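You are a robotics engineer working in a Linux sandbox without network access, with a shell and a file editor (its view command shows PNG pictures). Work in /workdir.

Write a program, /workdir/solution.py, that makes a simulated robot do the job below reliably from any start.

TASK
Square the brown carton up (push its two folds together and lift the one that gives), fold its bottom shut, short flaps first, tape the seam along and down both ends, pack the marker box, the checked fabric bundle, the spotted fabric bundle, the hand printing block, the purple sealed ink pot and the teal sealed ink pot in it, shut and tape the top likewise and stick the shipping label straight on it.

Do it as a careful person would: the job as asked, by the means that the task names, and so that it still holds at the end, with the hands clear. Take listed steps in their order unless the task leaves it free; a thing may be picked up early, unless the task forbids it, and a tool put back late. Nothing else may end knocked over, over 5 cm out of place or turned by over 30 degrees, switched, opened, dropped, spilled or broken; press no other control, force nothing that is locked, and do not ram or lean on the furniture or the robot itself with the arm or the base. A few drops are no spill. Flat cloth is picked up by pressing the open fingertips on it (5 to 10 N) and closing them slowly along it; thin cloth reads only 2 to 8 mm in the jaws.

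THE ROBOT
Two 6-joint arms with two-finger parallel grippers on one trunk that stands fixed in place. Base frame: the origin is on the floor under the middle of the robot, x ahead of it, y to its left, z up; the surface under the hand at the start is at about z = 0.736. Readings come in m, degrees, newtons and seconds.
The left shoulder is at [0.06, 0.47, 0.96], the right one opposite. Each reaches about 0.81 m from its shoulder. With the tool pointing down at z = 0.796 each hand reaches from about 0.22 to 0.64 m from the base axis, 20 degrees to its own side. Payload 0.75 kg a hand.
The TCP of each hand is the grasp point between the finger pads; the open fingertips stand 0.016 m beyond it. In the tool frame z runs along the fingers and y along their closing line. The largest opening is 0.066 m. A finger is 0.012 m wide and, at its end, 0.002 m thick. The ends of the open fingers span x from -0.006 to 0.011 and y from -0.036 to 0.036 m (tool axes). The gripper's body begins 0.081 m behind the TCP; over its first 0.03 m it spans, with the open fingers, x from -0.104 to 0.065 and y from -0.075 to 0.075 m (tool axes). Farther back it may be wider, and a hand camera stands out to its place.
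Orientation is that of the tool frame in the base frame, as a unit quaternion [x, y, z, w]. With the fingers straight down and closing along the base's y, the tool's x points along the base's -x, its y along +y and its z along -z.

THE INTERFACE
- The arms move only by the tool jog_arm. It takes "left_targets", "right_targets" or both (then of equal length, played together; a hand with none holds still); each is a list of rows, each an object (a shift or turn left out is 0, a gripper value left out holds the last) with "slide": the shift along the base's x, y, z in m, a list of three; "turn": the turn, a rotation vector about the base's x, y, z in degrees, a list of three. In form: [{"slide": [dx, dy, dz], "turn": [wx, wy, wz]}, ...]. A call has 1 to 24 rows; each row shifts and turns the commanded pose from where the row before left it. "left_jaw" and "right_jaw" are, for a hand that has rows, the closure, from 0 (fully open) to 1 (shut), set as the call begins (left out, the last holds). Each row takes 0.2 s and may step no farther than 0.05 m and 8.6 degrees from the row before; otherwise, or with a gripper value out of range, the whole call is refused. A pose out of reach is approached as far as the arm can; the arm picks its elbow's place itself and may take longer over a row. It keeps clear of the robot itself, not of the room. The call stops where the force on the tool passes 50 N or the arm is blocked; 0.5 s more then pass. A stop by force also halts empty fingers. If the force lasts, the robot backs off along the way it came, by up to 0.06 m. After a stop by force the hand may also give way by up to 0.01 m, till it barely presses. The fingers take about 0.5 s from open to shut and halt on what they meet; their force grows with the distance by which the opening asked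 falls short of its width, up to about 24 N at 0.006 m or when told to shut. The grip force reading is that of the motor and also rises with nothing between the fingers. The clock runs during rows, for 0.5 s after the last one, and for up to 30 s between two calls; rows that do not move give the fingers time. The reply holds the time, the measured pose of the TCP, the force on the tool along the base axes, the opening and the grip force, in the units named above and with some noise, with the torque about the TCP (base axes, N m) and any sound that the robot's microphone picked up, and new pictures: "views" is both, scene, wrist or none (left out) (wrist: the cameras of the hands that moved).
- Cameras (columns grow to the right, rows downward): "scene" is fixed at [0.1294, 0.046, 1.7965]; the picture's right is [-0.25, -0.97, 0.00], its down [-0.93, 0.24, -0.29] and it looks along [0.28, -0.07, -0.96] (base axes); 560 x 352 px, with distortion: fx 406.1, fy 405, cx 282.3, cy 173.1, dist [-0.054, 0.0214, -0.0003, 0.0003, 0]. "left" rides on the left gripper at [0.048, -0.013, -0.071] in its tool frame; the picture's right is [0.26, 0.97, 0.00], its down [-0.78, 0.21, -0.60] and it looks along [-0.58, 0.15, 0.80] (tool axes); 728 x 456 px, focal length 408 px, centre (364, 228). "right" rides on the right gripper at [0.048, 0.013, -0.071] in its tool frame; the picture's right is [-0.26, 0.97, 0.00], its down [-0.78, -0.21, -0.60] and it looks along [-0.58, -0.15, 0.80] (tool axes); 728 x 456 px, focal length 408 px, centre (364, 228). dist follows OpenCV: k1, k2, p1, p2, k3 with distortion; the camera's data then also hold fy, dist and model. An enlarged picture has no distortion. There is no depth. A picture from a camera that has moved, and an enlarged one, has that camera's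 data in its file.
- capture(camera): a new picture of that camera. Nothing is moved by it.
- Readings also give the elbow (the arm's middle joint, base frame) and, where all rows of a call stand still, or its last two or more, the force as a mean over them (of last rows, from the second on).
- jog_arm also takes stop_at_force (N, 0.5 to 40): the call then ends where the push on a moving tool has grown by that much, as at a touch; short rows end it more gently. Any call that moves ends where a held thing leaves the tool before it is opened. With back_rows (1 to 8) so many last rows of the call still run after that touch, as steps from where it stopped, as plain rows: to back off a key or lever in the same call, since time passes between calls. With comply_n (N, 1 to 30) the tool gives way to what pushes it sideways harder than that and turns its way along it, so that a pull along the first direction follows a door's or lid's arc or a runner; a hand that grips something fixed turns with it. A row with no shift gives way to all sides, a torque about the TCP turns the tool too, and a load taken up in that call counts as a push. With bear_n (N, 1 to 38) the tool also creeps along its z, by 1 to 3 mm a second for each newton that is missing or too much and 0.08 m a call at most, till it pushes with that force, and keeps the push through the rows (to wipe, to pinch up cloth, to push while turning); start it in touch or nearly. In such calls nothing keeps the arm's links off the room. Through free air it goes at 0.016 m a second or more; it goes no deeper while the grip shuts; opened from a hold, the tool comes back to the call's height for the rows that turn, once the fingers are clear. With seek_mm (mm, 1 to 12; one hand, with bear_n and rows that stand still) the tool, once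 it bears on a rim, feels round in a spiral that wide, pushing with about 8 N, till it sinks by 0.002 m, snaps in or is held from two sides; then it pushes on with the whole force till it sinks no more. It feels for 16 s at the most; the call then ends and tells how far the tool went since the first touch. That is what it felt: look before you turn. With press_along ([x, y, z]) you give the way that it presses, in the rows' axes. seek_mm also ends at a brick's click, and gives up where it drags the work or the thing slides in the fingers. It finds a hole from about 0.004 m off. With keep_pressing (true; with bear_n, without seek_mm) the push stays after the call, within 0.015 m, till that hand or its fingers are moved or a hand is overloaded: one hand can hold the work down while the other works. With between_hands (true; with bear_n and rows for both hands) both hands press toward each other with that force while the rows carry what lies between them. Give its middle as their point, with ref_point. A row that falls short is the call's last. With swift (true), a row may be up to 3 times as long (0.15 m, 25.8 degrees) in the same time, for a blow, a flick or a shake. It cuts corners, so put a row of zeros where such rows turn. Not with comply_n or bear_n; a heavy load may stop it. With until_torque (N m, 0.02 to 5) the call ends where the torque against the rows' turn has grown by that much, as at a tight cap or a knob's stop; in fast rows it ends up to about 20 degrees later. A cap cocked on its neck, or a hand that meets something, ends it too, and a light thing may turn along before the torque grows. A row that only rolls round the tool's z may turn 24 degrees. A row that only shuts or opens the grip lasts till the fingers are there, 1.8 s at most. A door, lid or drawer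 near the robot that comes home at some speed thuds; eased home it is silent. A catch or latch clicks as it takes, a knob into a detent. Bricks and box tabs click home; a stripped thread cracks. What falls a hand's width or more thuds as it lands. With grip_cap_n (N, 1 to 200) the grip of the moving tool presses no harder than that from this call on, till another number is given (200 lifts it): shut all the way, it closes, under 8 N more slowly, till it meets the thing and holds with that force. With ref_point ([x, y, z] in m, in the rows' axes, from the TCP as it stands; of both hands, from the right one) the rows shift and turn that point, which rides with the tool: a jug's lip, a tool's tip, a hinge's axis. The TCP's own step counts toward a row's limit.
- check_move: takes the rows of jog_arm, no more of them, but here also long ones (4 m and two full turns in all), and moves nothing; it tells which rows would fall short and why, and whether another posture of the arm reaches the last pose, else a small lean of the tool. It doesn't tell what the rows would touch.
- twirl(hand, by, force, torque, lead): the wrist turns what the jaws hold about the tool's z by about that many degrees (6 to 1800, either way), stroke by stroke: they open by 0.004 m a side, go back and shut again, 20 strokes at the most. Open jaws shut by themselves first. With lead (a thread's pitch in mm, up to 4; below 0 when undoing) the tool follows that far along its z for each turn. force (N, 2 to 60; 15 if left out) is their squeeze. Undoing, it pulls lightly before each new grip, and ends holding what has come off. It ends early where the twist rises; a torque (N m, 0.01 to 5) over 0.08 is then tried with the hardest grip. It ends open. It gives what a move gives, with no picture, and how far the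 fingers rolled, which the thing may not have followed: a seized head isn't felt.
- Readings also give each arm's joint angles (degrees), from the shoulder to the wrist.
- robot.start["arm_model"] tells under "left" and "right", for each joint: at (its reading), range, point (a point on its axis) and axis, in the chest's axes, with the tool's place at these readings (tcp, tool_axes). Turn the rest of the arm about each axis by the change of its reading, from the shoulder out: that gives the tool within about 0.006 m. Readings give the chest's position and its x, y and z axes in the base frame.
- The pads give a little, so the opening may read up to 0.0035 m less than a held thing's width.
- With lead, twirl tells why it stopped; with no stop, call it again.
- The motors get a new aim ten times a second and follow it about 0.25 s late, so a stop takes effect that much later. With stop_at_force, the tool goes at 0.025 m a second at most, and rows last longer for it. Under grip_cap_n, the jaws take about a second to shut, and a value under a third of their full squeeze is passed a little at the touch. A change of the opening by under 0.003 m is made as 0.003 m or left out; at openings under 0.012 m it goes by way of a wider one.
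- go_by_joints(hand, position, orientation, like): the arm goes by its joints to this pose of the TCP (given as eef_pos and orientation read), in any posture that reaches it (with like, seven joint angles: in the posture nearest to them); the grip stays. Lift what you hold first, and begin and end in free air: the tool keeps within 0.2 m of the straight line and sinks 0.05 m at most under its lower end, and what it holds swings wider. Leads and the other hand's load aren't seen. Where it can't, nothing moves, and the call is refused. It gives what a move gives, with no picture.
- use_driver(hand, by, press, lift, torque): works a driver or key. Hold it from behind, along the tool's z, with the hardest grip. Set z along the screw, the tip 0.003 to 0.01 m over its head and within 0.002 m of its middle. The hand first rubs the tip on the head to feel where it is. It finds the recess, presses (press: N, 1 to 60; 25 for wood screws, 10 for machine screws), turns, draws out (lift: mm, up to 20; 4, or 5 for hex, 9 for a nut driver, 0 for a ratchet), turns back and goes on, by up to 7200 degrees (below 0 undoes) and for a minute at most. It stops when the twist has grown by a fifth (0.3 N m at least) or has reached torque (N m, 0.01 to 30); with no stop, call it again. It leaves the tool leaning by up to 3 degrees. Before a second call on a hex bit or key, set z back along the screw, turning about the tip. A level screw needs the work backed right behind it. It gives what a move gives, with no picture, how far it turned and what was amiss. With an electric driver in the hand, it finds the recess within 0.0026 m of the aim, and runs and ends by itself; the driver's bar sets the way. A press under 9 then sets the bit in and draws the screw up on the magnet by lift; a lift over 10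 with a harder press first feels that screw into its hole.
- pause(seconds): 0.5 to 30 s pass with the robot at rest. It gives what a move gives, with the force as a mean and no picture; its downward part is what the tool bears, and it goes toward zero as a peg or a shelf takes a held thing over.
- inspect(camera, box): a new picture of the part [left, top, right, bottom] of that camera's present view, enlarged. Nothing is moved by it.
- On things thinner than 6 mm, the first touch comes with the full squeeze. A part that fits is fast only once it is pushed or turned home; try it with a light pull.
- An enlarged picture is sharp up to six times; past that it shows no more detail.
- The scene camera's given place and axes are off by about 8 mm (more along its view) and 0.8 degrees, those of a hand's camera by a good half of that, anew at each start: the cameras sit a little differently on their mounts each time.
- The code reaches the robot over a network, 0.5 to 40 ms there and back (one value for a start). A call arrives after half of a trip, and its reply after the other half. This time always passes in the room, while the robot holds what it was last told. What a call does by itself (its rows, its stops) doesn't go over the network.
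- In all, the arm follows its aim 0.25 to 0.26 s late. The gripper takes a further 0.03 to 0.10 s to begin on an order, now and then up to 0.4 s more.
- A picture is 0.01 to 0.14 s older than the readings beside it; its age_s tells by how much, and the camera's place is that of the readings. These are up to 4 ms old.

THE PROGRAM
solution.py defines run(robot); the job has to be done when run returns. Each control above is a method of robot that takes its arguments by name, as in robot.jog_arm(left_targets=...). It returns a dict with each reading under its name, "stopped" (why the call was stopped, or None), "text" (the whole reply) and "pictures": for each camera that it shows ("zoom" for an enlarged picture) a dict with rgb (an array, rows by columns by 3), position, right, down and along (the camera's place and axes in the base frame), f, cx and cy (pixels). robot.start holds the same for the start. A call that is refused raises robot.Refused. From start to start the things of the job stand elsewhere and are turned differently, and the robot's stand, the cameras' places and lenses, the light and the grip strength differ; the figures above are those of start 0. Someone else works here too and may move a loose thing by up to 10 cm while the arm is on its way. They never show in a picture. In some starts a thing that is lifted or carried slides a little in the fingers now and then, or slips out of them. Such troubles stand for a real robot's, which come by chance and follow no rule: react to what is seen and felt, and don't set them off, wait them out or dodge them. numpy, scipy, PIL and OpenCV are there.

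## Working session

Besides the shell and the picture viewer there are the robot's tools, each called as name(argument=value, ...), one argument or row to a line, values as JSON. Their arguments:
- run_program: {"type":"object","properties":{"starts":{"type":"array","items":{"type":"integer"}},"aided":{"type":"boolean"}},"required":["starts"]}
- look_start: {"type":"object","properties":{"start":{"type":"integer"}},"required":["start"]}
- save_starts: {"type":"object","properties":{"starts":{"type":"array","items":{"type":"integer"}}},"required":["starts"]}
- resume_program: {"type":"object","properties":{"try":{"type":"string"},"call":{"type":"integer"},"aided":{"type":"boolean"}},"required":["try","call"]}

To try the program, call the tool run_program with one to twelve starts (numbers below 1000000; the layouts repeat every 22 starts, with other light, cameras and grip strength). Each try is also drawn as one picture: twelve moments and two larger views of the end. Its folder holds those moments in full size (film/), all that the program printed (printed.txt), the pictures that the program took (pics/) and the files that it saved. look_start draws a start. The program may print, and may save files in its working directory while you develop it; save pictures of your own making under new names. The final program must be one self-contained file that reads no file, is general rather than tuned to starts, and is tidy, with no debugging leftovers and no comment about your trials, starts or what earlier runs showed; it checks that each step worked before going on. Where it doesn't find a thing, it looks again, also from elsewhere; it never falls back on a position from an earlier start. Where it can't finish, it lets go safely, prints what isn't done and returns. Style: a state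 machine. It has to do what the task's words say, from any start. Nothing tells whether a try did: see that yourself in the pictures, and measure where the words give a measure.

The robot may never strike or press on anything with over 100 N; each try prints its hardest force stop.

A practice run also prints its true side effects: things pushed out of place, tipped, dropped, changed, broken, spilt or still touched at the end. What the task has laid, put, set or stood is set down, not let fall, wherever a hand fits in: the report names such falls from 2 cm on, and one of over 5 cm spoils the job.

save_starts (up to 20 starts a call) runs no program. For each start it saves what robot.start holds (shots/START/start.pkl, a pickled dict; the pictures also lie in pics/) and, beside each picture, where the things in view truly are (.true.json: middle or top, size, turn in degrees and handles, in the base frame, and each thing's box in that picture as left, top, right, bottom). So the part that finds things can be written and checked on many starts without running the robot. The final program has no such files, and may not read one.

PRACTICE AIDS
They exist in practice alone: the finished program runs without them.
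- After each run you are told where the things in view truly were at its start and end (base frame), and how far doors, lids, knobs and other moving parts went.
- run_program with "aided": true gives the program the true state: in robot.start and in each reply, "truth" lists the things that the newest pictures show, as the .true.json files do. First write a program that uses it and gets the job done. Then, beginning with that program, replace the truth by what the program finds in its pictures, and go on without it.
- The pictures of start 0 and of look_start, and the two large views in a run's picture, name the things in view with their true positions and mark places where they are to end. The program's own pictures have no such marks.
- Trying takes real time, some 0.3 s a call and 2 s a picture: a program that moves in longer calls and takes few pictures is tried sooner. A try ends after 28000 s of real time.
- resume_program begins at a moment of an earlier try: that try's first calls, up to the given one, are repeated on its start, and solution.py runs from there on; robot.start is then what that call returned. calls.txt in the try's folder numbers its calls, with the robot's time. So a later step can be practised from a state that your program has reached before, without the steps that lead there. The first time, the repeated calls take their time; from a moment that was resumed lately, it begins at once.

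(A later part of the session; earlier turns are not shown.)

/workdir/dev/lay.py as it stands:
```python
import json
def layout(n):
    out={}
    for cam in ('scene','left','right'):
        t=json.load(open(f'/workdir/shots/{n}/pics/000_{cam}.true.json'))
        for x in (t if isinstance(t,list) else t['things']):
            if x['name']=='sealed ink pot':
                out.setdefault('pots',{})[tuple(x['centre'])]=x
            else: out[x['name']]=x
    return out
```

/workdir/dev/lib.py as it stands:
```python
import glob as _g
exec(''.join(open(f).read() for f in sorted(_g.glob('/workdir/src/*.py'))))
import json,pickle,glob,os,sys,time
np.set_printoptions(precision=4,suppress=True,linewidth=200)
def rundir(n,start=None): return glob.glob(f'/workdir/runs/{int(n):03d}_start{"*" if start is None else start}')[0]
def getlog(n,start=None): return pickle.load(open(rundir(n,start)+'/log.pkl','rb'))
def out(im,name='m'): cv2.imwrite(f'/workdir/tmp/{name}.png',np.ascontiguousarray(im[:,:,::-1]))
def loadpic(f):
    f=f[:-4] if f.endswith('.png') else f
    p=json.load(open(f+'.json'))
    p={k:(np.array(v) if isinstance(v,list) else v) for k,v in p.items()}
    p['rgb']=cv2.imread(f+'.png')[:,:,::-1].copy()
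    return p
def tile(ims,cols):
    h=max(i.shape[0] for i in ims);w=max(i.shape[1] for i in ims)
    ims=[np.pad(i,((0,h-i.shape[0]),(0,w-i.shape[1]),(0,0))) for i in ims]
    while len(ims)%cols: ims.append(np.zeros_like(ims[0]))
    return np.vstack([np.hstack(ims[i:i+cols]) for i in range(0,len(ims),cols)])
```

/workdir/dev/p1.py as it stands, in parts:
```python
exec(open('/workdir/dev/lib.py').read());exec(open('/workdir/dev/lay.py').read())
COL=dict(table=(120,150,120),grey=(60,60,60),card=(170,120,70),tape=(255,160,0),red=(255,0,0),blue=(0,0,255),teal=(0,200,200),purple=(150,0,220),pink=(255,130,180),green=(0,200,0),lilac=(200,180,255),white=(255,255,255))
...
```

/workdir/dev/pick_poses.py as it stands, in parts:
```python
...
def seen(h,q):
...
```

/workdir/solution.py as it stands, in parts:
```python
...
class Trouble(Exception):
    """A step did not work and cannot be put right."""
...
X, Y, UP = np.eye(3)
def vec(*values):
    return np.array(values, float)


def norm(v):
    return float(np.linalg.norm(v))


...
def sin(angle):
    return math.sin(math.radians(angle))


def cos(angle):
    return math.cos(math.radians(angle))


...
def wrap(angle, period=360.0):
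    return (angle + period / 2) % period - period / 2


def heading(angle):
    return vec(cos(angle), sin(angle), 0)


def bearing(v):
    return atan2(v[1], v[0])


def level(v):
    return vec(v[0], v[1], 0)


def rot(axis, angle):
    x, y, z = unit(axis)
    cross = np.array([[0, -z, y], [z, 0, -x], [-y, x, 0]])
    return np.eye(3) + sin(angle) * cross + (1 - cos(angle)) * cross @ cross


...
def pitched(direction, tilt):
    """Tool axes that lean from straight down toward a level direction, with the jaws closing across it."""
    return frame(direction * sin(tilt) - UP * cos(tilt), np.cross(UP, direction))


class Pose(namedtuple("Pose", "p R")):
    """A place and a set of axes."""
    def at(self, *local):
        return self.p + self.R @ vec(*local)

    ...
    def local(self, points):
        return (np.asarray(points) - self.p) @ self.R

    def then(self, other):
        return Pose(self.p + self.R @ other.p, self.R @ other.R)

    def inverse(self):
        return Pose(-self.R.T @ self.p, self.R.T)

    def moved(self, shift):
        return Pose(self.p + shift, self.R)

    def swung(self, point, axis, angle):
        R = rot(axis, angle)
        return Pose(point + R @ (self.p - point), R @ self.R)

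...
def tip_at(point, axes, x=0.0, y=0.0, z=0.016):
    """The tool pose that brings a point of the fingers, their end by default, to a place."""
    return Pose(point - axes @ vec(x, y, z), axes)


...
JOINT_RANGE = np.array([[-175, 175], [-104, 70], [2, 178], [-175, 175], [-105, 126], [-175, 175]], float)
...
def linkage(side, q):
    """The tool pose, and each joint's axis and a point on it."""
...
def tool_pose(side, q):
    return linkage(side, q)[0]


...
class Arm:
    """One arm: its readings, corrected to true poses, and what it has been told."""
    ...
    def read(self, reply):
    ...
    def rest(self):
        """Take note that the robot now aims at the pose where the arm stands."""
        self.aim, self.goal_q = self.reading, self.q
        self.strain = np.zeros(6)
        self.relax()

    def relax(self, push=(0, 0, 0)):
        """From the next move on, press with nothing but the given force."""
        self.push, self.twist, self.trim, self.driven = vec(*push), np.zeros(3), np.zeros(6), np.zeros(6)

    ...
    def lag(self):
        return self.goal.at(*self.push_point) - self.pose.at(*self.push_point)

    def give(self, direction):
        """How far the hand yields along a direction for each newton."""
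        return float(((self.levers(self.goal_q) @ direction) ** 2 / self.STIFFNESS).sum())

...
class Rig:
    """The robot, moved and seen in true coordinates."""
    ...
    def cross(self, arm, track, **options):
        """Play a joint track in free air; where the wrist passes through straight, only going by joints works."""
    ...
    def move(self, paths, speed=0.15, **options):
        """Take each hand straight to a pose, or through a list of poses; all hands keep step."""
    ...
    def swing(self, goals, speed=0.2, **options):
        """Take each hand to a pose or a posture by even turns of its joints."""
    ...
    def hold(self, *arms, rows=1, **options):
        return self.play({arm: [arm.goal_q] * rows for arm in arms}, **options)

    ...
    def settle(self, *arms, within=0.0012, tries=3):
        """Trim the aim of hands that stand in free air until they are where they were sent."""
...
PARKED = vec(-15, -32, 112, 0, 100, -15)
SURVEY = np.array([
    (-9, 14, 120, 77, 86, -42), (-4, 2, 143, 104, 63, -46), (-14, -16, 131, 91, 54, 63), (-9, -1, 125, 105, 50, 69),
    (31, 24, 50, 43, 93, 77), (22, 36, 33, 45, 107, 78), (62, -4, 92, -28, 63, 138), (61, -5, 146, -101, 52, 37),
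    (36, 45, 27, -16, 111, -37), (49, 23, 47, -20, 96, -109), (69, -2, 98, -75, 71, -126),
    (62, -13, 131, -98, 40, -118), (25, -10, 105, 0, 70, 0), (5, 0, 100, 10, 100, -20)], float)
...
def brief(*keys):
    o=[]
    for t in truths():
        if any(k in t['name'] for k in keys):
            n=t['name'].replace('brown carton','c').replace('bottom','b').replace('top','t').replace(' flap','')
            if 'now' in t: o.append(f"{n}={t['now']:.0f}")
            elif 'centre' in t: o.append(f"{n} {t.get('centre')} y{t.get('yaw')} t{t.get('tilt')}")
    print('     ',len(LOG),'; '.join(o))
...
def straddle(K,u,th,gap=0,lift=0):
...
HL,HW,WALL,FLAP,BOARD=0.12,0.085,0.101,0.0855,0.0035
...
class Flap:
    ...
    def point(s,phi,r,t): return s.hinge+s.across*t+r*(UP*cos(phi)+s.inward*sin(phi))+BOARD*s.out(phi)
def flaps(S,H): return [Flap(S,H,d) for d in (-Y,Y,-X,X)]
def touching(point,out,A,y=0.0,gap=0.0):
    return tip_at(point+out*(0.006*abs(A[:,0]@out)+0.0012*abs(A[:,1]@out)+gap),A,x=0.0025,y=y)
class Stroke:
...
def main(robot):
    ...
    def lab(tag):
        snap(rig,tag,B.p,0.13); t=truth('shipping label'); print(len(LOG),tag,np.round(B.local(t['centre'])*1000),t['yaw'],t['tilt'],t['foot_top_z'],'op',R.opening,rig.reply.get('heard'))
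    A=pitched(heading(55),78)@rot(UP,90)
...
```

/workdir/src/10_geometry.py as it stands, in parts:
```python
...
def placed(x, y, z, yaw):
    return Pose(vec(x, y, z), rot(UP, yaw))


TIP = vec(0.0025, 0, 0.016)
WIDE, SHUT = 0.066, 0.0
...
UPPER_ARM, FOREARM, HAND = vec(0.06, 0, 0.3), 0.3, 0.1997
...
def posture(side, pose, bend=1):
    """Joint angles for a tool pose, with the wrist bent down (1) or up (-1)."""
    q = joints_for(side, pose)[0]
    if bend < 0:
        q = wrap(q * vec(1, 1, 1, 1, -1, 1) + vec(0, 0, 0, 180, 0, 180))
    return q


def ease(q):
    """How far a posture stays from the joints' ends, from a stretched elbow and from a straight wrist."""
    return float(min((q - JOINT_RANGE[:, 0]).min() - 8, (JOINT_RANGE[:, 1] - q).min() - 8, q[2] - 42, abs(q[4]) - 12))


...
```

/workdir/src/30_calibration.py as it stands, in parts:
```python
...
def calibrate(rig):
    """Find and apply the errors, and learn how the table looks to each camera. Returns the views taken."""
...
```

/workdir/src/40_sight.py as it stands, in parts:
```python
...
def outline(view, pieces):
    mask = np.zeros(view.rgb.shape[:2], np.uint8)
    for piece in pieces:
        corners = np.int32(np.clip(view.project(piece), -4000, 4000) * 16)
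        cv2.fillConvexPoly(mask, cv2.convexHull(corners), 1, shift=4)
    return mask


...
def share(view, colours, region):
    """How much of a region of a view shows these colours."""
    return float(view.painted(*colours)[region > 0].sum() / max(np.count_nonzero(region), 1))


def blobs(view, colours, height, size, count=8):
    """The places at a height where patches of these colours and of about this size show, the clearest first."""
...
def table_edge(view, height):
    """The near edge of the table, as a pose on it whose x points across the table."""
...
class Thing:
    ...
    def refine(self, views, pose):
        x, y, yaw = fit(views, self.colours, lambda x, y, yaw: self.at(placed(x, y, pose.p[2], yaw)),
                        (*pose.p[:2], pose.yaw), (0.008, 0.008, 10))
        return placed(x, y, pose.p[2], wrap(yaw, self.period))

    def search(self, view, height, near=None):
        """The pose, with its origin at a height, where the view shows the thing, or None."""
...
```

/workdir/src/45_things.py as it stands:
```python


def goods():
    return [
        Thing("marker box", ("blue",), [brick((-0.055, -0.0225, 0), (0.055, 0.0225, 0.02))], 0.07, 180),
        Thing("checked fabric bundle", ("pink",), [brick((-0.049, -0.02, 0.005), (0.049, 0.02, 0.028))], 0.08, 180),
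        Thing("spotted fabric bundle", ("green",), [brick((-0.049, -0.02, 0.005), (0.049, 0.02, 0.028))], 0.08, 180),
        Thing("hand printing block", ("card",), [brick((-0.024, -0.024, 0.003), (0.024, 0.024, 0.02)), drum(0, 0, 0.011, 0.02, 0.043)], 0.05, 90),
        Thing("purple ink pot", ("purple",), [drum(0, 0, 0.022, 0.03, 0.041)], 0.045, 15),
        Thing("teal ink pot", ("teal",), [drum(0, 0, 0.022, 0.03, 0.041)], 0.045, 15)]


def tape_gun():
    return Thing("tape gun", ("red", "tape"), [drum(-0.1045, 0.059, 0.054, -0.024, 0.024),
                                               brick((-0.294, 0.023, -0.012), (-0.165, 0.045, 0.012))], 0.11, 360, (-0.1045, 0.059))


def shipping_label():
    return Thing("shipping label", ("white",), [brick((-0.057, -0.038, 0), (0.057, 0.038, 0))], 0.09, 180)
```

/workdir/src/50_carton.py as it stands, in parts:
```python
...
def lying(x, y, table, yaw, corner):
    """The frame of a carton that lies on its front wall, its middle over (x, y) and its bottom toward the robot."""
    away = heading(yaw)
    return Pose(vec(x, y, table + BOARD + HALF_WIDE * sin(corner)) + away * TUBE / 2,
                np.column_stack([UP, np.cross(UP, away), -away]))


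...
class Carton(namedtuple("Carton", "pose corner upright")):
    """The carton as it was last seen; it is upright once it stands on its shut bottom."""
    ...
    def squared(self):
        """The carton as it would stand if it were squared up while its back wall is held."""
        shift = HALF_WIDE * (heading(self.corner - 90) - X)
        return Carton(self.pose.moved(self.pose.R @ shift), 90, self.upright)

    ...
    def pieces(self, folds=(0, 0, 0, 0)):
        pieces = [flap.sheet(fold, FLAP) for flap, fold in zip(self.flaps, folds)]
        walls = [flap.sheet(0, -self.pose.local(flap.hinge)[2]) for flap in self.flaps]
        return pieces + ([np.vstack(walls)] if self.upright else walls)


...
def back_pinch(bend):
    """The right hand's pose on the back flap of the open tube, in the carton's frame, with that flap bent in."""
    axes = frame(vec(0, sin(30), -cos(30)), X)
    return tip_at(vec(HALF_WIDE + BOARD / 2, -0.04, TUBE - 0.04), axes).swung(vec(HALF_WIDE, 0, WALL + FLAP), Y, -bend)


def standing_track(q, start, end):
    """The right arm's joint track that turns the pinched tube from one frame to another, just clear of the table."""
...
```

```bash
cd /workdir; cat >> src/45_things.py <<'E'


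# The gun's frame has its origin in the roller, x from the handle toward the roller and z along the roller's axle.
ROLLER, GUN_HEIGHT, HANDLE, LABEL_HEIGHT = 0.012, 0.029, 0.022, 0.075
GUN_GRIP = tip_at(vec(-0.17, 0.034, -0.023), pitched(X, 39))


def gun_taping(y, z, lean):
    """The gun's pose in the frame of the carton's lid, with its roller on the seam's plane."""
    forward, aside = -UP * cos(lean) - Y * sin(lean), -Y * cos(lean) + UP * sin(lean)
    return Pose(vec(0, y, z), np.column_stack([forward, aside, np.cross(forward, aside)]))
E
cat > src/60_job.py <<'E'


# ----------------------------------------------------------------- the job

def raised(side, q, height):
    """The posture with the wrist that much higher and its joints unchanged."""
    return np.r_[posture(side, tool_pose(side, q).moved(height * UP))[:3], q[3:]]


class Job:
    """A state machine: each state is a method that does one step, checks it and returns the next state."""

    def __init__(self, robot):
        self.rig = Rig(robot)
        self.left, self.right = self.rig.arms
        self.goods, self.gun, self.label = goods(), tape_gun(), shipping_label()
        self.table = self.edge = self.carton = self.first_site = self.site = None
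        self.gun_in_hand = self.gun_rest = None
        self.crease_strength = 1.25
        self.tries = Counter()

    def run(self):
        state = self.get_ready
        while state:
            state = self.step(state)

    def step(self, state):
        try:
            return state()
        except Trouble as trouble:
            print(f"{state.__name__}: {trouble}")
            return None

    # ---- looking

    def park(self, *arms):
        for arm in arms:
            arm.relax()
        self.rig.swing({arm: PARKED for arm in arms})

    def views_of_table(self, arm, near):
        """One view after another: from above, then from a free hand in other postures."""
        if near:
            yield self.rig.overlook(near.p, 0.2)
        for y in (0.35, 0, 0.6, -0.35):
            yield self.rig.overlook(vec(0.48, y * arm.side, self.table), 0.26)
        for q in SURVEY[[13, 4, 12, 6]]:
            self.rig.swing({arm: q})
            view = self.rig.look(arm)
            self.park(arm)
            yield view

    def find(self, thing, arm, height=0.0):
        for view in self.views_of_table(arm, thing.pose):
            pose = thing.search(view, arm.table + height)
            if pose:
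                middle = pose.at(*(thing.low + thing.high) / 2)
                close = self.rig.overlook(middle, 0.07 + norm(thing.high - thing.low) / 2)
                thing.pose = thing.refine([view, close], pose)
                return
        raise Trouble(f"the {thing.name} is not to be seen")

    def confirm(self, thing, arm):
        """Make sure, from a hand about to take a thing, that it still lies where it was seen."""
        view = self.rig.look(arm)
        pose = thing.refine([view], thing.pose)
        if share(view, thing.colours, outline(view, thing.at(pose))) < 0.2 or norm(pose.p - thing.pose.p) > 0.012:
            raise Trouble(f"the {thing.name} has been moved")

    def check_carton(self, view, pieces):
        region = outline(view, pieces)
        if share(view, CARD, region) < 0.4 or share(view, ("table",), region) > 0.03:
            raise Trouble("the carton is not as it should be")

    def see_lying_carton(self, middle, yaw, corner):
        def carton(x, y, yaw, corner):
            return Carton(lying(x, y, self.table, yaw, max(corner, 2)), max(corner, 2), False)

        view = self.rig.overlook(middle, 0.28)
        self.carton = carton(*fit([view], CARD, lambda *numbers: carton(*numbers).pieces(),
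                                  (*middle[:2], yaw, corner), (0.02, 0.02, 6, 8)))
        self.check_carton(view, self.carton.pieces())

    def see_carton(self, folds=(0, 0, 0, 0), sheared=False):
        """Find the standing carton near where it was."""
        def carton(x, y, yaw, corner=90):
            return Carton(placed(x, y, self.table, yaw), corner, self.carton.upright)

        view, count = self.rig.overlook(self.carton.middle, 0.23), 3 + sheared
        guess, steps = (*self.carton.pose.p[:2], self.carton.pose.yaw, self.carton.corner), (0.012, 0.012, 5, 6)
        self.carton = carton(*fit([view], CARD, lambda *numbers: carton(*numbers).pieces(folds), guess[:count], steps[:count]))
        self.check_carton(view, self.carton.pieces(folds))
        return view

    # ---- getting ready

    def get_ready(self):
        rig = self.rig
        for arm in rig.arms:
            rig.go_by_joints(arm, PARKED)
        hand_views = calibrate(rig)
        view = rig.overlook(vec(0.45, 0, TABLE), 0.4)
        spots = blobs(view, ("card",), TABLE, 0.35)
        if not len(spots):
            raise Trouble("the carton is not to be seen")

        def flat(x, y, yaw, table=TABLE):
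            return [np.vstack(Carton(lying(x, y, table, yaw, 2), 2, False).pieces())]

        numbers = fit([view], CARD, flat, (*spots[0, :2], 0), (0.03, 0.03, 12))
        x, y, yaw, self.table = fit([view] + hand_views[6:12] + hand_views[20:26], ("card",), flat, (*numbers, TABLE), (0.004, 0.004, 1, 0.006))
        self.carton = Carton(lying(x, y, self.table, yaw, 2), 2, False)
        self.left.table = self.right.table = self.table
        self.edge = table_edge(view, self.table)
        return self.take_stock

    def take_stock(self):
        """Find all things, and choose where the carton is to stand."""
        for thing in self.goods:
            self.find(thing, self.left)
        self.find(self.gun, self.right, GUN_HEIGHT)
        self.find(self.label, self.right, LABEL_HEIGHT)
        free_to = min(np.vstack(thing.at(thing.pose))[:, 1].min() for thing in self.goods)
        edge = self.edge.at(0, -self.edge.p[1] - 0.08, 0)[0]
        beyond = np.clip(edge - 0.3, 0, 0.06)
        self.first_site = placed(np.clip(edge + 0.11, 0.39, 0.42), min(-0.1, free_to - 0.27), self.table, 13)
        self.site = placed(0.42 + beyond, -0.05 + 0.5 * beyond, self.table, 50 + 100 * beyond)
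        return self.square_up

    # ---- opening the carton

    def feel_table(self, poses):
        """Lower the outer fingertips onto the table and note its height for each hand."""
        for depth in np.arange(0.005, 0.02, 0.004):
            self.rig.move({arm: pose.moved(-depth * UP) for arm, pose in poses.items()}, speed=0.02)
            if all(arm.lag()[2] < -0.002 for arm in poses):
                for arm in poses:
                    arm.table = arm.pose.at(*arm.push_point)[2]
                self.table = (self.left.table + self.right.table) / 2
                return
        raise Trouble("the table is not where it was seen")

    def square_up(self):
        """Push the two folds together, lift them until the carton is past square, and lay it down again."""
        rig, arms = self.rig, self.rig.arms
        yaw = bearing(-self.carton.pose.R[:, 2])
        self.see_lying_carton(self.carton.middle, yaw, 2)
        yaw = bearing(-self.carton.pose.R[:, 2])
        crease = level(self.carton.middle) - (HALF_LONG - HALF_WIDE) * heading(yaw + 90) + BOARD * UP
        wanted = vec(0.45, self.first_site.p[1] + 0.02, BOARD)

        def hands(corner, gap=0.0, lift=0.0, carried=0.0):
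            poses = straddle(crease + carried * (wanted - crease), yaw * (1 - carried), corner, gap)
            return {arm: pose.moved((arm.table + lift) * UP) for arm, pose in zip(arms, poses)}

        def squeeze(corners, force, carried=(0, 0)):
            poses = [hands(corner, carried=done) for corner, done in zip(corners, np.linspace(*carried, len(corners)))]
            for arm in arms:
                arm.push = -arm.side * force * heading(yaw * (1 - carried[1]) + 90)
            rig.move({arm: [pose[arm] for pose in poses] for arm in arms}, speed=0.06)
            return norm(np.subtract(*(arm.pose.at(*arm.push_point) for arm in arms)))

        for arm in arms:
            arm.push_point = TIP + arm.side * WIDE / 2 * Y
        rig.swing({arm: posture(arm.side, pose) for arm, pose in hands(2, 0.01, 0.12).items()}, jaws=dict.fromkeys(arms, WIDE))
        rig.move(hands(2, 0.01, 0.008), speed=0.1)
        rig.settle(*arms)
        self.feel_table(hands(2, 0.01, -BOARD))
        rig.move(hands(2, 0.01, 0.002), speed=0.03)
        rig.move(hands(2, 0.006), speed=0.03)
        rig.settle(*arms, within=0.0007)
        rig.move(hands(2, -0.002), speed=0.02)
        flat = [squeeze([2], force) for force in (6, 13, 19)][1]
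        spans = [squeeze([corner], force) for corner, force in ((5, 19), (7, 19), (10, 19), (14, 16), (18, 13), (22, 10))]
        print("spans", flat, np.round(spans, 4))
        if spans[-1] > flat - 0.002:
            raise Trouble("the folds did not give")
        for corner, force in ((30, 8), (38, 6), (45, 5)):
            squeeze([corner], force)
        squeeze([55, 65, 75], 5)
        span = squeeze(range(75, 121, 9), 5, (0, 0.6))
        print("span", span)
        squeeze(range(120, 74, -9), 4, (0.6, 1))
        squeeze([65, 55, 45], 4, (1, 1))
        for arm in arms:
            arm.relax()
        rig.move({arm: [arm.goal.moved(vec(0, 0.03 * arm.side, 0)), arm.goal.moved(vec(0, 0.07 * arm.side, 0.025))] for arm in arms}, speed=0.05)
        rig.move({arm: arm.goal.moved(0.13 * UP) for arm in arms})
        self.park(*arms)
        self.see_lying_carton(wanted + vec(0, 0.05, self.table + 0.05), 0, 33)
        return self.stand_up

    def stand_up(self):
        """Take the tube by its upper bottom flap and stand it on its top."""
        rig, right = self.rig, self.right
        tube = self.carton.squared.pose
        pinch = tube.then(back_pinch(-28))
        pinch = pinch.moved((tube.p[2] + HALF_WIDE + BOARD / 2 - pinch.p[2]) * UP)
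        before = pinch.moved(-0.055 * pinch.R[:, 2])
        rig.swing({right: posture(-1, before.moved(0.1 * UP), -1)}, jaws={right: 0.056})
        rig.move({right: before})
        rig.move({right: pinch}, speed=0.08)
        rig.grip({right: SHUT})
        self.check_pinch(right)
        rig.move({right: tube.then(back_pinch(-18))}, speed=0.05)
        site = placed(*self.first_site.p[:2], right.table, self.first_site.yaw)
        rig.cross(right, standing_track(right.goal_q, tube, site))
        rig.settle(right)
        rig.move({right: [site.then(back_pinch(2)), site.moved(site.R @ vec(0.006, 0, -0.005)).then(back_pinch(2))]}, speed=0.03)
        self.check_pinch(right)
        self.carton = Carton(site.moved(site.R @ (X - heading(-42)) * HALF_WIDE), 48, False)
        self.see_carton(sheared=True)
        return self.hold_square

    @staticmethod
    def check_pinch(arm):
        if not 0.0012 < arm.opening < 0.008:
            raise Trouble(f"the {arm.name} hand does not hold the flap")

    # ---- folding the flaps

    def bend(self, stroke, folds, brace=None, creased=False):
        """Fold a flap with the force that its crease takes, while the other hand braces the carton against it."""
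        arm = stroke.arm
        for fold in folds:
            outward, force = stroke.flap.outward(fold), stroke.force(fold) * (0.65 if creased else self.crease_strength)
            arm.push_point, arm.push = TIP + stroke.aside * Y, -force * outward
            goals, ways = {arm: stroke.pose(fold)}, {arm: -outward}
            if brace:
                brace.push_point, brace.push = brace.goal.local(stroke.point(fold)), force * level(outward)
                goals[brace], ways[brace] = brace.goal, level(outward)
            self.rig.move(goals, speed=0.04)
            if not creased:
                lack = sum(hand.lag() @ way for hand, way in ways.items()) / sum((hand.give(way) for hand, way in ways.items()), 0.001)
                self.crease_strength = np.clip(self.crease_strength + 0.6 * lack / stroke.force(max(fold, 20)), 0.7, 1.7)
        if brace:
            brace.relax()

    def hold_square(self):
        """Push the leaning tube square and crease the left flap, which then keeps it so."""
        rig, left, right = self.rig, self.left, self.right
        square = self.carton.squared
        flap, post = square.flaps[LEFT], square.pose.at(HALF_WIDE, HALF_LONG, 0)
        stroke = Stroke(left, flap, 0.057, 0.034, rot(flap.outward(20), 10) @ pitched(flap.inward, 46))
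        arm = stroke.pose(0).at(0, -0.026, TIP[2]) - post
        sweep = [stroke.pose(0).moved(rot(UP, corner - 90) @ arm - arm) for corner in range(0, 91, 15)]
        rig.swing({left: posture(1, sweep[0].moved(0.07 * UP))}, jaws={left: 0.05})
        right.relax()
        rig.move({left: sweep, right: [right.goal] * len(sweep)}, speed=0.07)
        self.bend(stroke, range(14, 85, 14), right)
        left.relax()
        rig.move({left: [stroke.pose(60), stroke.pose(30), stroke.pose(10, 0.03)], right: [right.goal] * 3}, speed=0.06)
        self.carton = square
        self.see_carton((47, 0, 0, 0), sheared=True)
        if self.carton.corner < 80:
            raise Trouble("the carton does not stay square")
        return self.fold_left

    def fold_left(self):
        """Shut the left flap with one finger, the jaws astride the back flap, and then pinch that flap."""
        rig, left, right = self.rig, self.left, self.right
        flap = self.carton.flaps[LEFT]
        stroke = Stroke(left, flap, 0.046, HALF_WIDE + BOARD / 2 - 0.026, pitched(-self.carton.pose.R[:, 1], 41), -0.026)
        rig.move({left: stroke.pose(0, 0.02)}, jaws={left: 0.05})
        rig.move({left: [stroke.pose(15), stroke.pose(35)]}, speed=0.06)
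        self.bend(stroke, (55, 72, 89), right, creased=True)
        left.relax(-4 * UP)
        rig.hold(left, right)
        rig.grip({left: SHUT})
        self.check_pinch(left)
        rig.grip({right: 0.046})
        rig.move({right: [right.goal.moved(self.carton.pose.R @ shift) for shift in (vec(0, -0.035, 0.06), vec(-0.03, -0.1, 0.07))]}, speed=0.08)
        return self.carry_over

    def carry_over(self):
        """Carry the tube by the pinched flap to where both hands can work on it."""
        rig, left = self.rig, self.left
        self.park(self.right)
        site = placed(*self.site.p[:2], self.table, self.site.yaw)
        goal = site.then(self.carton.pose.inverse().then(left.goal))
        left.relax()
        rig.move({left: [left.goal.moved(0.012 * UP), goal.moved(0.012 * UP), goal]}, speed=0.06)
        left.relax(-5 * UP)
        rig.hold(left)
        self.check_pinch(left)
        self.carton = self.carton._replace(pose=site)
        self.see_carton((86, 0, 0, 0), sheared=True)
        return self.fold_right

    def fold_right(self):
        rig, right = self.rig, self.right
        stroke = Stroke(right, self.carton.flaps[RIGHT], 0.06, 0.0, self.carton.pose.R @ pitched(heading(50), 65))
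        rig.swing({right: posture(-1, stroke.pose(0, 0.03).moved(0.07 * UP))}, jaws={right: SHUT})
        rig.move({right: [stroke.pose(0, 0.03), stroke.pose(0, 0.003)]}, speed=0.08)
        self.bend(stroke, range(15, 91, 15), self.left)
        return self.fold_front

    def fold_front(self):
        """Lever the back flap over the short ones, which frees the right hand to shut the front flap."""
        rig, left, right, axes = self.rig, self.left, self.right, self.carton.pose.R
        back, front = self.carton.flaps[BACK:]
        left.push_point, left.push, pinch = left.goal.local(back.hinge), -6 * UP, left.goal
        for fold, torque in ((20, 0.5), (42, 0.6)):
            left.twist = torque * back.axis
            rig.move({left: pinch.swung(back.hinge, back.axis, fold)}, speed=0.04)
        self.check_pinch(left)
        right.relax()
        stroke = Stroke(right, front, 0.062, -0.04, axes @ pitched(heading(35), 50))
        rig.move({right: [right.goal.moved(axes @ vec(0, -0.01, 0.03)), right.goal.moved(axes @ vec(0, -0.04, 0.11)),
                          stroke.pose(0, 0.03).moved(0.05 * UP), stroke.pose(0, 0.02), stroke.pose(0, 0.002)]}, speed=0.1)
        self.bend(stroke, range(15, 91, 15), left)
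        right.relax(-18 * UP)
        rig.hold(left, right, rows=2)
        return self.fold_back

    def fold_back(self):
        """Let the back flap go, shut it from outside and hold both long flaps down with the left hand."""
        rig, left, right = self.rig, self.left, self.right
        back = self.carton.flaps[BACK]
        rig.move({left: left.goal.swung(back.hinge, back.axis, -22)}, speed=0.05)
        rig.grip({left: 0.036})
        rig.move({left: left.goal.moved(self.carton.pose.R @ vec(-0.012, 0.075, 0.04))}, speed=0.08)
        self.see_carton((90, 90, 21, 90))
        axes = self.carton.pose.R
        stroke = Stroke(left, self.carton.flaps[BACK], 0.066, -0.05, axes @ pitched(-Y, 35), 0.019)
        rig.move({left: [stroke.pose(15, 0.01).moved(axes @ vec(0, 0.05, 0.05)), stroke.pose(15, 0.01)]}, speed=0.08)
        self.bend(stroke, (30, 45), creased=True)
        self.bend(stroke, (60, 75, 90))
        left.push_point = TIP
        left.relax(-15 * UP)
        right.relax()
        rig.hold(left, right, rows=2)
        rig.move({right: right.goal.moved(axes @ vec(-0.03, -0.05, 0.08))})
        self.park(right)
        self.see_carton((90,) * 4)
        return self.take_gun

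    # ---- taping

    def take_gun(self):
        rig, right = self.rig, self.right
        self.find(self.gun, right, GUN_HEIGHT)
        grip = self.gun.pose.then(GUN_GRIP)

        def merit(turn):
            poses = [grip.swung(grip.p, UP, turn).moved(height * UP) for height in (0, 0.05)]
            return min(8, *(min(ease(q), q[3] + 45) for q in (posture(-1, pose, -1) for pose in poses))) - 0.3 * abs(turn)

        grip = grip.swung(grip.p, UP, max(range(-12, 13, 2), key=merit))
        over = posture(-1, grip.moved(0.05 * UP), -1)
        rig.swing({right: raised(-1, over, 0.15)}, jaws={right: 0.045})
        rig.swing({right: over})
        rig.settle(right)
        rig.look(right)
        rig.move({right: grip}, speed=0.05)
        rig.grip({right: SHUT})
        self.check_gun()
        rig.look(right)
        self.gun_rest = grip
        self.gun_in_hand = GUN_GRIP.inverse().then(Pose(vec(-0.004, 0, -0.008), np.eye(3)))
        rig.move({right: grip.moved(0.05 * UP)}, speed=0.05)
        rig.swing({right: raised(-1, over, 0.2)}, speed=0.12)
        rig.look(right)
        rig.swing({right: posture(-1, self.gun_hand(-0.17, 0.06, -5), -1)}, speed=0.1)
        rig.settle(right)
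        self.check_gun()
        rig.look(right), rig.look(self.left), rig.overlook(right.pose.p, 0.2)
        return self.tape_near_end

    def check_gun(self):
        if abs(self.right.opening - HANDLE) > 0.004:
            raise Trouble("the tape gun is not held by its handle")

    def gun_hand(self, y, z, lean):
        return self.carton.lid.then(gun_taping(y, z, lean)).then(self.gun_in_hand.inverse())

    def move_gun(self, *stations, push=(0, 0, 0), speed=0.05):
        self.right.push_point, self.right.push = self.gun_in_hand.p, self.carton.pose.R @ vec(*push)
        self.rig.move({self.right: [self.gun_hand(*station) for station in stations]}, speed=speed)

    def lay_tape(self, stations, toward):
        """Roll from station to station, pressing harder where no tape is heard to run off."""
        for station in stations:
            for force in (5, 7):
                self.move_gun(station, push=force * toward, speed=0.04)
                if self.rig.heard("rip"):
                    break
            print(force * self.rig.heard("rip"), end=" ")
        print()

    def tape_near_end(self):
        wall = -HALF_LONG - BOARD - ROLLER
        self.move_gun((wall - 0.014, 0.02, -5), (wall - 0.008, -0.05, -5))
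        self.rig.settle(self.right)
        self.lay_tape([(wall, z, -5) for z in (-0.05, -0.03, -0.012)], Y)
        self.move_gun((wall - 0.002, 0.018, -5), (-0.108, 0.018, -5))
        return self.tape_seam

    def tape_seam(self):
        """Tape half of the seam, which then holds the flaps, and the rest with the left hand out of the way."""
        rig, left, lid = self.rig, self.left, self.carton.lid
        self.lay_tape([(y, ROLLER, -7) for y in np.linspace(-0.108, 0.01, 7)], -UP)
        steady = lid.then(touching(vec(0.066, 0.088, 0), UP, pitched(heading(-128), 63)))
        left.relax()
        rig.move({left: left.goal.moved(0.01 * UP)}, speed=0.03)
        rig.move({left: [left.goal.moved(lid.R @ vec(0.01, 0.05, 0.04)), steady.moved(0.015 * UP)]}, jaws={left: SHUT})
        rig.move({left: steady}, speed=0.04)
        left.push = -16 * UP
        rig.hold(left)
        self.lay_tape([(y, ROLLER, -7) for y in np.linspace(0.03, 0.11, 5)], -UP)
        return self.tape_far_end

    def tape_far_end(self):
        wall = HALF_LONG + BOARD + ROLLER
        self.move_gun((0.11, 0.02, 0), (wall + 0.004, 0.02, 20), (wall + 0.004, 0, 52))
        self.rig.settle(self.right)
        self.lay_tape([(wall, z, 55) for z in (-0.011, -0.03, -0.05)], -Y)
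        self.move_gun((wall, -0.045, 40), push=-2 * Y)
        print("cut", self.rig.heard("snap"))
        self.move_gun((wall + 0.015, -0.05, 30), (wall + 0.015, 0.03, 25))
        self.move_gun((0.05, 0.08, 0), (-0.17, 0.08, -5), speed=0.1)
        return self.put_gun_back

    def put_gun_back(self):
        rig, left, right = self.rig, self.left, self.right
        left.relax()
        rig.move({left: [left.goal.moved(0.01 * UP), left.goal.moved(self.carton.pose.R @ vec(0, 0.05, 0.08))]}, speed=0.08)
        over = posture(-1, self.gun_rest.moved(0.05 * UP), -1)
        rig.swing({right: raised(-1, over, 0.2), left: PARKED}, speed=0.12)
        rig.swing({right: over}, speed=0.12)
        rig.settle(right)
        rig.move({right: self.gun_rest}, speed=0.04)
        rig.grip({right: 0.045})
        rig.move({right: self.gun_rest.moved(0.05 * UP)}, speed=0.08)
        rig.swing({right: raised(-1, over, 0.15)})
        self.park(right)
        self.see_carton((90,) * 4)
        return None


def run(robot):
    Job(robot).run()
E
cat > dev/jobhooks.py <<'E'


import pickle, glob, traceback
np.set_printoptions(precision=4,suppress=True,linewidth=200)
LOG=[]; RESUME=None; STOP=None; SNAPS=(); BASE=[0]
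def N(): return BASE[0]+len(LOG)
_call=Rig.call
def _logged(self,control,**kw):
    try: r=_call(self,control,**kw)
    except Trouble:
        LOG.append(dict(n=N()+1,name=control,kw=kw,r={},pics={})); raise
    LOG.append(dict(n=N()+1,name=control,kw=kw,goal={a.name:a.goal_q for a in self.arms},q={a.name:a.q for a in self.arms},push={a.name:a.push for a in self.arms},
        r={k:v for k,v in r.items() if k!='pictures'},pics={k:{a:b for a,b in v.items() if a!='rgb'} for k,v in (r.get('pictures') or {}).items()}))
    if r.get('stopped'): print(N(),'STOPPED',r['stopped'][:100])
    for line in r.get('text','').split('\n'):
        if ('heard' in line and 'rip' not in line and 'snap' not in line) or 'short' in line: print(N(),'NOTE',line[:170])
    return r
Rig.call=_logged
VIEWS={}
_view=Rig.view_of
def _viewed(self,picture,arm=None):
    v=_view(self,picture,arm)
    if picture is not self.scene_picture and v.tint is not None:
        VIEWS[N()]=dict(pic={k:x for k,x in picture.items() if k!='rgb'},png=cv2.imencode('.png',v.rgb)[1],pose=tuple(v.pose),tint=v.tint,cam=arm.name if arm else 'zoom')
    return v
Rig.view_of=_viewed
def truths():
    for e in LOG[::-1]:
        if e['r'].get('truth'): return e['r']['truth']
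    return []
def truth(name):
    for e in LOG[::-1]:
        for t in e['r'].get('truth') or []:
            if t['name']==name: return t
def wall():
    w=[x['now'] if 'back' not in x['name'] else 180-x['now'] for x in truths() if x['name'].endswith('wall')]; return w[0] if w else None
def flapstate(): return ' '.join(f"{x['name'].split()[2][0]}{x['name'].split()[3][0]}{x['now']:.0f}" for x in truths() if 'flap' in x['name'] and abs(x['now'])>2.5)
def cstat(job,tag=''):
    t=truth('brown carton'); c=job.carton
    if not t: return
    mine=c.pose.at(*(-HALF_WIDE*heading(c.corner-90)-X*BOARD/2+UP*(c.rim-WALL/2)))
    print(f"   {N()} {tag} seen {c.pose.p[:2].round(3)} {bearing(c.pose.R[:,1])-90:.0f} th {c.corner:.0f}/{wall() and round(wall())} err {np.round((mine-t['centre'])*1000)} {wrap(bearing(c.pose.R[:,1])-t['yaw'],180):.1f} t{t['tilt']} {flapstate()}")
def show(job,tag,*arms):
    for a in arms or job.rig.arms:
        print(f'   {N()} {tag} {a.name[0]}',a.q.round(),'e',np.round((a.pose.p-a.goal.p)*1000,1),'F',np.round(job.rig.reply[a.name+'_ft_force']),'op',round(a.opening*1000,1))
def snap(job,name,centre=None,radius=0.24):
    v=job.rig.overlook(np.asarray(job.carton.middle if centre is None else centre,float),radius); cv2.imwrite(f's{N():03d}_{name}.png',v.rgb[:,:,::-1]); return v
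def wsnap(job,name,arm):
    v=job.rig.look(arm); cv2.imwrite(f's{N():03d}_{name}.png',v.rgb[:,:,::-1]); return v
class _P(pickle.Pickler):
    def persistent_id(s,o):
        if o is ROBOT: return 'ROBOT'
        if isinstance(o,type) and globals().get(o.__name__) is o and o is not Counter: return o.__name__
class _U(pickle.Unpickler):
    def persistent_load(s,n): return globals()[n]
class DevJob(Job):
    def step(self,state):
        name=state.__name__; self.count=getattr(self,'count',Counter()); key=f'{name}{self.count[name] or ""}'
        with open(f'state_{key}.pkl','wb') as f: _P(f).dump((N(),name,self.__dict__))
        self.count[name]+=1
        print(f'== {N()} {key} t={self.rig.reply["clock"]:.0f} k={self.crease_strength:.2f}')
        if key==STOP: return None
        after=super().step(state)
        if SNAPS=='all' or name in SNAPS or after is None:
            if self.carton: snap(self,key); print('      ',flapstate())
        return after
    def see_carton(self,*a,**k):
        try: return super().see_carton(*a,**k)
        finally: cstat(self)
    def see_lying_carton(self,*a,**k):
        try: return super().see_lying_carton(*a,**k)
        finally: cstat(self)
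    def feel_table(self,poses):
        t=self.table; super().feel_table(poses); print(f"   table seen {t:.4f} felt {self.left.table:.4f} {self.right.table:.4f} edge {self.edge.p[0]:.3f} {self.edge.yaw:.0f}")
def run(robot):
    global ROBOT
    ROBOT=robot
    try:
        if RESUME:
            job=DevJob.__new__(DevJob)
            BASE[0],name,d=_U(open(f'/workdir/runs/{RESUME[0]}/state_{RESUME[1]}.pkl','rb')).load(); job.__dict__.update(d)
            if 'patch' in globals(): patch(job)
            state=getattr(job,RESUME[2] if len(RESUME)>2 else name)
            while state: state=job.step(state)
        else: job=DevJob(robot); job.run()
        with open('state_end.pkl','wb') as f: _P(f).dump((N(),'end',job.__dict__))
        print('end',N())
    except Exception: print(traceback.format_exc()[-900:])
    finally: pickle.dump(LOG,open('log.pkl','wb')); pickle.dump(VIEWS,open('views.pkl','wb'))
E
cat > dev/mk.sh <<'E'
#!/bin/bash
# mk.sh 'python config lines' [extra files]
cd /workdir/dev; c="$1"; shift; (cat ../src/*.py jobhooks.py "$@"; echo; echo "$c") > ../solution.py; python3 -m py_compile ../solution.py
E
cat > dev/dry.py <<'E'
exec(open('/workdir/dev/lib.py').read());exec(open('/workdir/dev/lay.py').read())
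class DryRig(Rig):
    def __init__(s):
        s.left,s.right=s.arms=Arm('left',1),Arm('right',-1); s.trace=[]; s.reply={}; s.time=0
        for a in s.arms: a.read_q=PARKED.copy(); a.reading=a.pose; a.rest(); a.opening=WIDE
    def play(s,tracks,jaws=None,**o):
        for a,op in (jaws or {}).items(): a.opening=op
        n=len(next(iter(tracks.values()))); s.time+=0.2*n+0.5
        for i in range(n):
            for a,t in tracks.items():
                jump=np.abs(t[i]-a.goal_q).max(); a.goal_q=a.read_q=np.array(t[i]); s.trace.append((a.side,a.goal_q,jump,s.left.goal_q,s.right.goal_q,a.opening))
    def go_by_joints(s,a,q): a.goal_q=a.read_q=np.array(q); s.time+=2
    def heard(s,x): return True
    def look(s,a): pass
    def overlook(s,*a): pass
class Dry(Job):
    def __init__(s,n,edge=0.27,gun=None):
        global Rig
        keep=Rig; Rig=lambda r:DryRig(); Job.__init__(s,None); Rig=keep
        l=s.l=layout(n); c=l['brown carton']; s.table=s.left.table=s.right.table=c['foot_top_z'][0]; yaw=c['yaw']+90
        m=np.array(c['centre'])-heading(yaw+90)*HALF_WIDE; s.carton=Carton(lying(*m[:2],s.table,yaw,2),2,False); s.edge=placed(edge,0,s.table,0); s.gunp=gun
    def find(s,thing,arm,height=0.0):
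        if thing.pose: return
        if thing is s.gun: thing.pose=s.gunp or placed(0.604,-0.381,s.table+height,4); return
        t=s.l.get(thing.name) or sorted(s.l['pots'].values(),key=lambda x:x['centre'][0])[-('teal' in thing.name)]
        thing.pose=placed(*t['centre'][:2],s.table+height,wrap(t['yaw']+90*('marker' not in thing.name),thing.period))
    def confirm(s,*a): pass
    def see_lying_carton(s,middle,yaw,corner): s.carton=Carton(lying(*middle[:2],s.table,yaw,corner),corner,False)
    def see_carton(s,*a,**k): pass
    def feel_table(s,p): pass
    def check_pinch(s,a): pass
    def check_gun(s): pass
    def report(s,name):
        o=f'{name:14s} t={s.rig.time:.0f}'
        for side in (1,-1):
            T=[t for t in s.rig.trace if t[0]==side]
            if T:
                Q=np.array([t[1] for t in T]); W=np.array([linkage(side,q)[2][3] for q in Q]); m=min((Q-JOINT_RANGE[:,0]).min(),(JOINT_RANGE[:,1]-Q).min()); low=W[W[:,0]<0.2]
                o+=f" | {'LR'[side<0]} q2 {Q[:,2].min():.0f} q4 {np.abs(Q[:,4]).min():.0f} rng {m:.0f} jump {max(t[2] for t in T):.0f}"+(f" wrist {low[low[:,2].argmin()].round(2)}" if len(low) and low[:,2].min()<0.98 else '')
        s.rig.trace=[]; return o
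def dry(n,show=None,**k):
    j=Dry(n,**k); state=j.take_stock
    while state:
        name=state.__name__
        try: state=state()
        except Trouble as e: print(n,name,'TROUBLE',e); state=None
        r=j.report(name)
        if show is None or name in show: print(n,r)
    return j
E
cat > tmp/a.py <<'E'
exec(open('/workdir/dev/dry.py').read())
dry(0); dry(13,edge=0.36)
E
python3 tmp/a.py
```

```text
0 take_stock     t=0
spans 0.4099811330708617 [0.4097 0.4093 0.4085 0.4071 0.4051 0.4027]
span 0.18884881555540006
0 square_up      t=35 | L q2 87 q4 40 rng 26 jump 5 | R q2 95 q4 40 rng 26 jump 4
0 stand_up       t=58 | R q2 64 q4 13 rng 26 jump 9 wrist [ 0.18 -0.25  0.91]
0 hold_square    t=72 | L q2 82 q4 37 rng 29 jump 3 | R q2 64 q4 75 rng 38 jump 0
0 fold_left      t=83 | L q2 74 q4 42 rng 37 jump 5 | R q2 57 q4 75 rng 38 jump 3
0 carry_over     t=91 | L q2 73 q4 23 rng 37 jump 8 | R q2 73 q4 87 rng 26 jump 8
0 fold_right     t=103 | L q2 102 q4 23 rng 54 jump 0 | R q2 56 q4 67 rng 27 jump 5
0 fold_front     t=119 | L q2 95 q4 24 rng 44 jump 4 | R q2 71 q4 45 rng 36 jump 8
0 fold_back      t=138 | L q2 80 q4 36 rng 44 jump 7 | R q2 94 q4 45 rng 26 jump 5
0 take_gun       t=163 | R q2 55 q4 12 rng 25 jump 8
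5 5 5 
0 tape_near_end  t=171 | R q2 58 q4 39 rng 25 jump 3
5 5 5 5 5 5 5 
5 5 5 0 tape_seam TROUBLE the right hand cannot reach [ 0.39 -0.03  1.1 ]
0 tape_seam      t=187 | L q2 82 q4 15 rng 44 jump 40 | R q2 75 q4 35 rng 4 jump 2
13 take_stock     t=0
spans 0.40998113307086137 [0.4097 0.4093 0.4085 0.4071 0.4051 0.4027]
span 0.1888488155554001
13 square_up      t=35 | L q2 91 q4 37 rng 26 jump 4 | R q2 70 q4 46 rng 24 jump 5
13 stand_up       t=57 | R q2 52 q4 12 rng 26 jump 9 wrist [ 0.18 -0.25  0.91]
13 hold_square    t=73 | L q2 75 q4 42 rng 29 jump 4 | R q2 52 q4 81 rng 31 jump 0
13 fold_left      t=83 | L q2 65 q4 47 rng 32 jump 5 | R q2 41 q4 81 rng 31 jump 4
13 carry_over     t=92 | L q2 63 q4 25 rng 33 jump 6 | R q2 62 q4 91 rng 26 jump 8
13 fold_right TROUBLE the right arm cannot take the posture [ 16.  62.  12.  66.  97. -75.]
13 fold_right     t=92
```

```bash
cd /workdir; cat > tmp/a.py <<'E'
exec(open('/workdir/dev/dry.py').read())
w=0.1355
for site in ((0.42,-0.05,50),(0.47,-0.03,54),(0.42,-0.07,44)):
  for up in (False,True):
    c=Carton(placed(site[0],site[1],0.736,site[2]),90,up); print(site,up)
    for st in ((-w-0.014,0.02,-5),(-w,-0.05,-5),(0,0.012,-7),(0.11,0.012,-7),(w,0.02,20),(w,0,55),(w,-0.05,55)):
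        P=c.lid.then(gun_taping(*st)).then(GUN_GRIP); print('  ',np.round(st,2),posture(-1,P,-1).round(),posture(-1,P).round()[3:],P.at(0,0,-HAND).round(2))
E
python3 tmp/a.py
```

```text
(0.42, -0.05, 50) False
   [-0.15  0.02 -5.  ] [  22.   21.   65. -149.  -52.  -35.] [ 31.  52. 145.] [ 0.49 -0.3   1.24]
   [-0.14 -0.05 -5.  ] [  24.   20.   79. -142.  -40.  -44.] [ 38.  40. 136.] [ 0.48 -0.29  1.17]
   [ 0.    0.01 -7.  ] [  39.   11.   81. -160.  -40.  -17.] [ 20.  40. 163.] [ 0.38 -0.21  1.23]
   [ 0.11  0.01 -7.  ] [  55.    9.   83. -179.  -36.    7.] [   1.   36. -173.] [ 0.3  -0.14  1.23]
   [ 0.14  0.02 20.  ] [ 76.  19.  68. 139. -56.  29.] [ -41.   56. -151.] [ 0.17 -0.03  1.24]
   [ 0.14  0.   55.  ] [ 91.  41.  52. 111. -75.  27.] [ -69.   75. -153.] [0.05 0.07 1.13]
   [ 0.14 -0.05 55.  ] [ 91.  43.  59. 109. -72.  35.] [ -71.   72. -145.] [0.05 0.07 1.08]
(0.42, -0.05, 50) True
   [-0.15  0.02 -5.  ] [  22.   21.   79. -140.  -40.  -48.] [ 40.  40. 132.] [ 0.49 -0.3   1.16]
   [-0.14 -0.05 -5.  ] [  24.   24.   89. -129.  -30.  -61.] [ 51.  30. 119.] [ 0.48 -0.29  1.09]
   [ 0.    0.01 -7.  ] [  39.   13.   94. -150.  -26.  -29.] [ 30.  26. 151.] [ 0.38 -0.21  1.15]
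   [ 0.11  0.01 -7.  ] [  55.   12.   95. -178.  -21.    7.] [   2.   21. -173.] [ 0.3  -0.14  1.15]
   [ 0.14  0.02 20.  ] [ 76.  20.  81. 130. -45.  43.] [ -50.   45. -137.] [ 0.17 -0.03  1.16]
   [ 0.14  0.   55.  ] [ 91.  45.  61. 107. -70.  39.] [ -73.   70. -141.] [0.05 0.07 1.04]
   [ 0.14 -0.05 55.  ] [ 91.  49.  64. 105. -69.  46.] [ -75.   69. -134.] [0.05 0.07 0.99]
(0.47, -0.03, 54) False
   [-0.15  0.02 -5.  ] [  22.   45.   22. -151.  -70.  -29.] [ 29.  70. 151.] [ 0.55 -0.27  1.24]
   [-0.14 -0.05 -5.  ] [  23.   36.   53. -145.  -51.  -41.] [ 35.  51. 139.] [ 0.54 -0.26  1.17]
   [ 0.    0.01 -7.  ] [  36.   23.   63. -155.  -48.  -23.] [ 25.  48. 157.] [ 0.44 -0.19  1.23]
   [ 0.11  0.01 -7.  ] [  50.   19.   70. -168.  -41.   -6.] [ 12.  41. 174.] [ 0.35 -0.13  1.23]
   [ 0.14  0.02 20.  ] [ 71.  23.  62. 147. -51.  18.] [ -33.   51. -162.] [ 0.22 -0.03  1.24]
   [ 0.14  0.   55.  ] [ 87.  40.  55. 111. -66.  25.] [ -69.   66. -155.] [0.09 0.07 1.13]
   [ 0.14 -0.05 55.  ] [ 87.  42.  61. 107. -64.  33.] [ -73.   64. -147.] [0.09 0.07 1.08]
(0.47, -0.03, 54) True
   [-0.15  0.02 -5.  ] [  22.   38.   51. -144.  -51.  -43.] [ 36.  51. 137.] [ 0.55 -0.27  1.16]
   [-0.14 -0.05 -5.  ] [  23.   38.   65. -136.  -40.  -53.] [ 44.  40. 127.] [ 0.54 -0.26  1.09]
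   [ 0.    0.01 -7.  ] [  36.   24.   77. -147.  -35.  -34.] [ 33.  35. 146.] [ 0.44 -0.19  1.15]
   [ 0.11  0.01 -7.  ] [  50.   20.   83. -163.  -27.  -13.] [ 17.  27. 167.] [ 0.35 -0.13  1.15]
   [ 0.14  0.02 20.  ] [ 71.  24.  76. 137. -39.  31.] [ -43.   39. -149.] [ 0.22 -0.03  1.16]
   [ 0.14  0.   55.  ] [ 87.  44.  64. 105. -62.  38.] [ -75.   62. -142.] [0.09 0.07 1.04]
   [ 0.14 -0.05 55.  ] [ 87.  48.  66. 102. -61.  45.] [ -78.   61. -135.] [0.09 0.07 0.99]
(0.42, -0.07, 44) False
   [-0.15  0.02 -5.  ] [  20.   13.   76. -150.  -47.  -33.] [ 30.  47. 147.] [ 0.46 -0.32  1.24]
   [-0.14 -0.05 -5.  ] [  22.   13.   89. -144.  -35.  -42.] [ 36.  35. 138.] [ 0.45 -0.31  1.17]
   [ 0.    0.01 -7.  ] [  39.    6.   87. -166.  -36.   -9.] [ 14.  36. 171.] [ 0.36 -0.22  1.23]
   [ 0.11  0.01 -7.  ] [ 55.   7.  86. 173. -36.  18.] [  -7.   36. -162.] [ 0.29 -0.14  1.23]
   [ 0.14  0.02 20.  ] [ 76.  21.  65. 137. -60.  33.] [ -43.   60. -147.] [ 0.17 -0.02  1.24]
   [ 0.14  0.   55.  ] [ 90.  47.  42. 112. -81.  24.] [ -68.   81. -156.] [0.06 0.09 1.13]
   [ 0.14 -0.05 55.  ] [ 90.  48.  49. 110. -77.  32.] [ -70.   77. -148.] [0.06 0.09 1.08]
(0.42, -0.07, 44) True
   [-0.15  0.02 -5.  ] [  20.   15.   89. -141.  -35.  -46.] [ 39.  35. 134.] [ 0.46 -0.32  1.16]
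   [-0.14 -0.05 -5.  ] [  22.   19.   98. -126.  -25.  -62.] [ 54.  25. 118.] [ 0.45 -0.31  1.09]
   [ 0.    0.01 -7.  ] [  39.    9.   99. -158.  -22.  -18.] [ 22.  22. 162.] [ 0.36 -0.22  1.15]
   [ 0.11  0.01 -7.  ] [ 55.  10.  98. 168. -21.  24.] [ -12.   21. -156.] [ 0.29 -0.14  1.15]
   [ 0.14  0.02 20.  ] [ 76.  22.  79. 129. -50.  47.] [ -51.   50. -133.] [ 0.17 -0.02  1.16]
   [ 0.14  0.   55.  ] [ 90.  50.  53. 109. -76.  36.] [ -71.   76. -144.] [0.06 0.09 1.04]
   [ 0.14 -0.05 55.  ] [ 90.  53.  55. 107. -74.  43.] [ -73.   74. -137.] [0.06 0.09 0.99]
```

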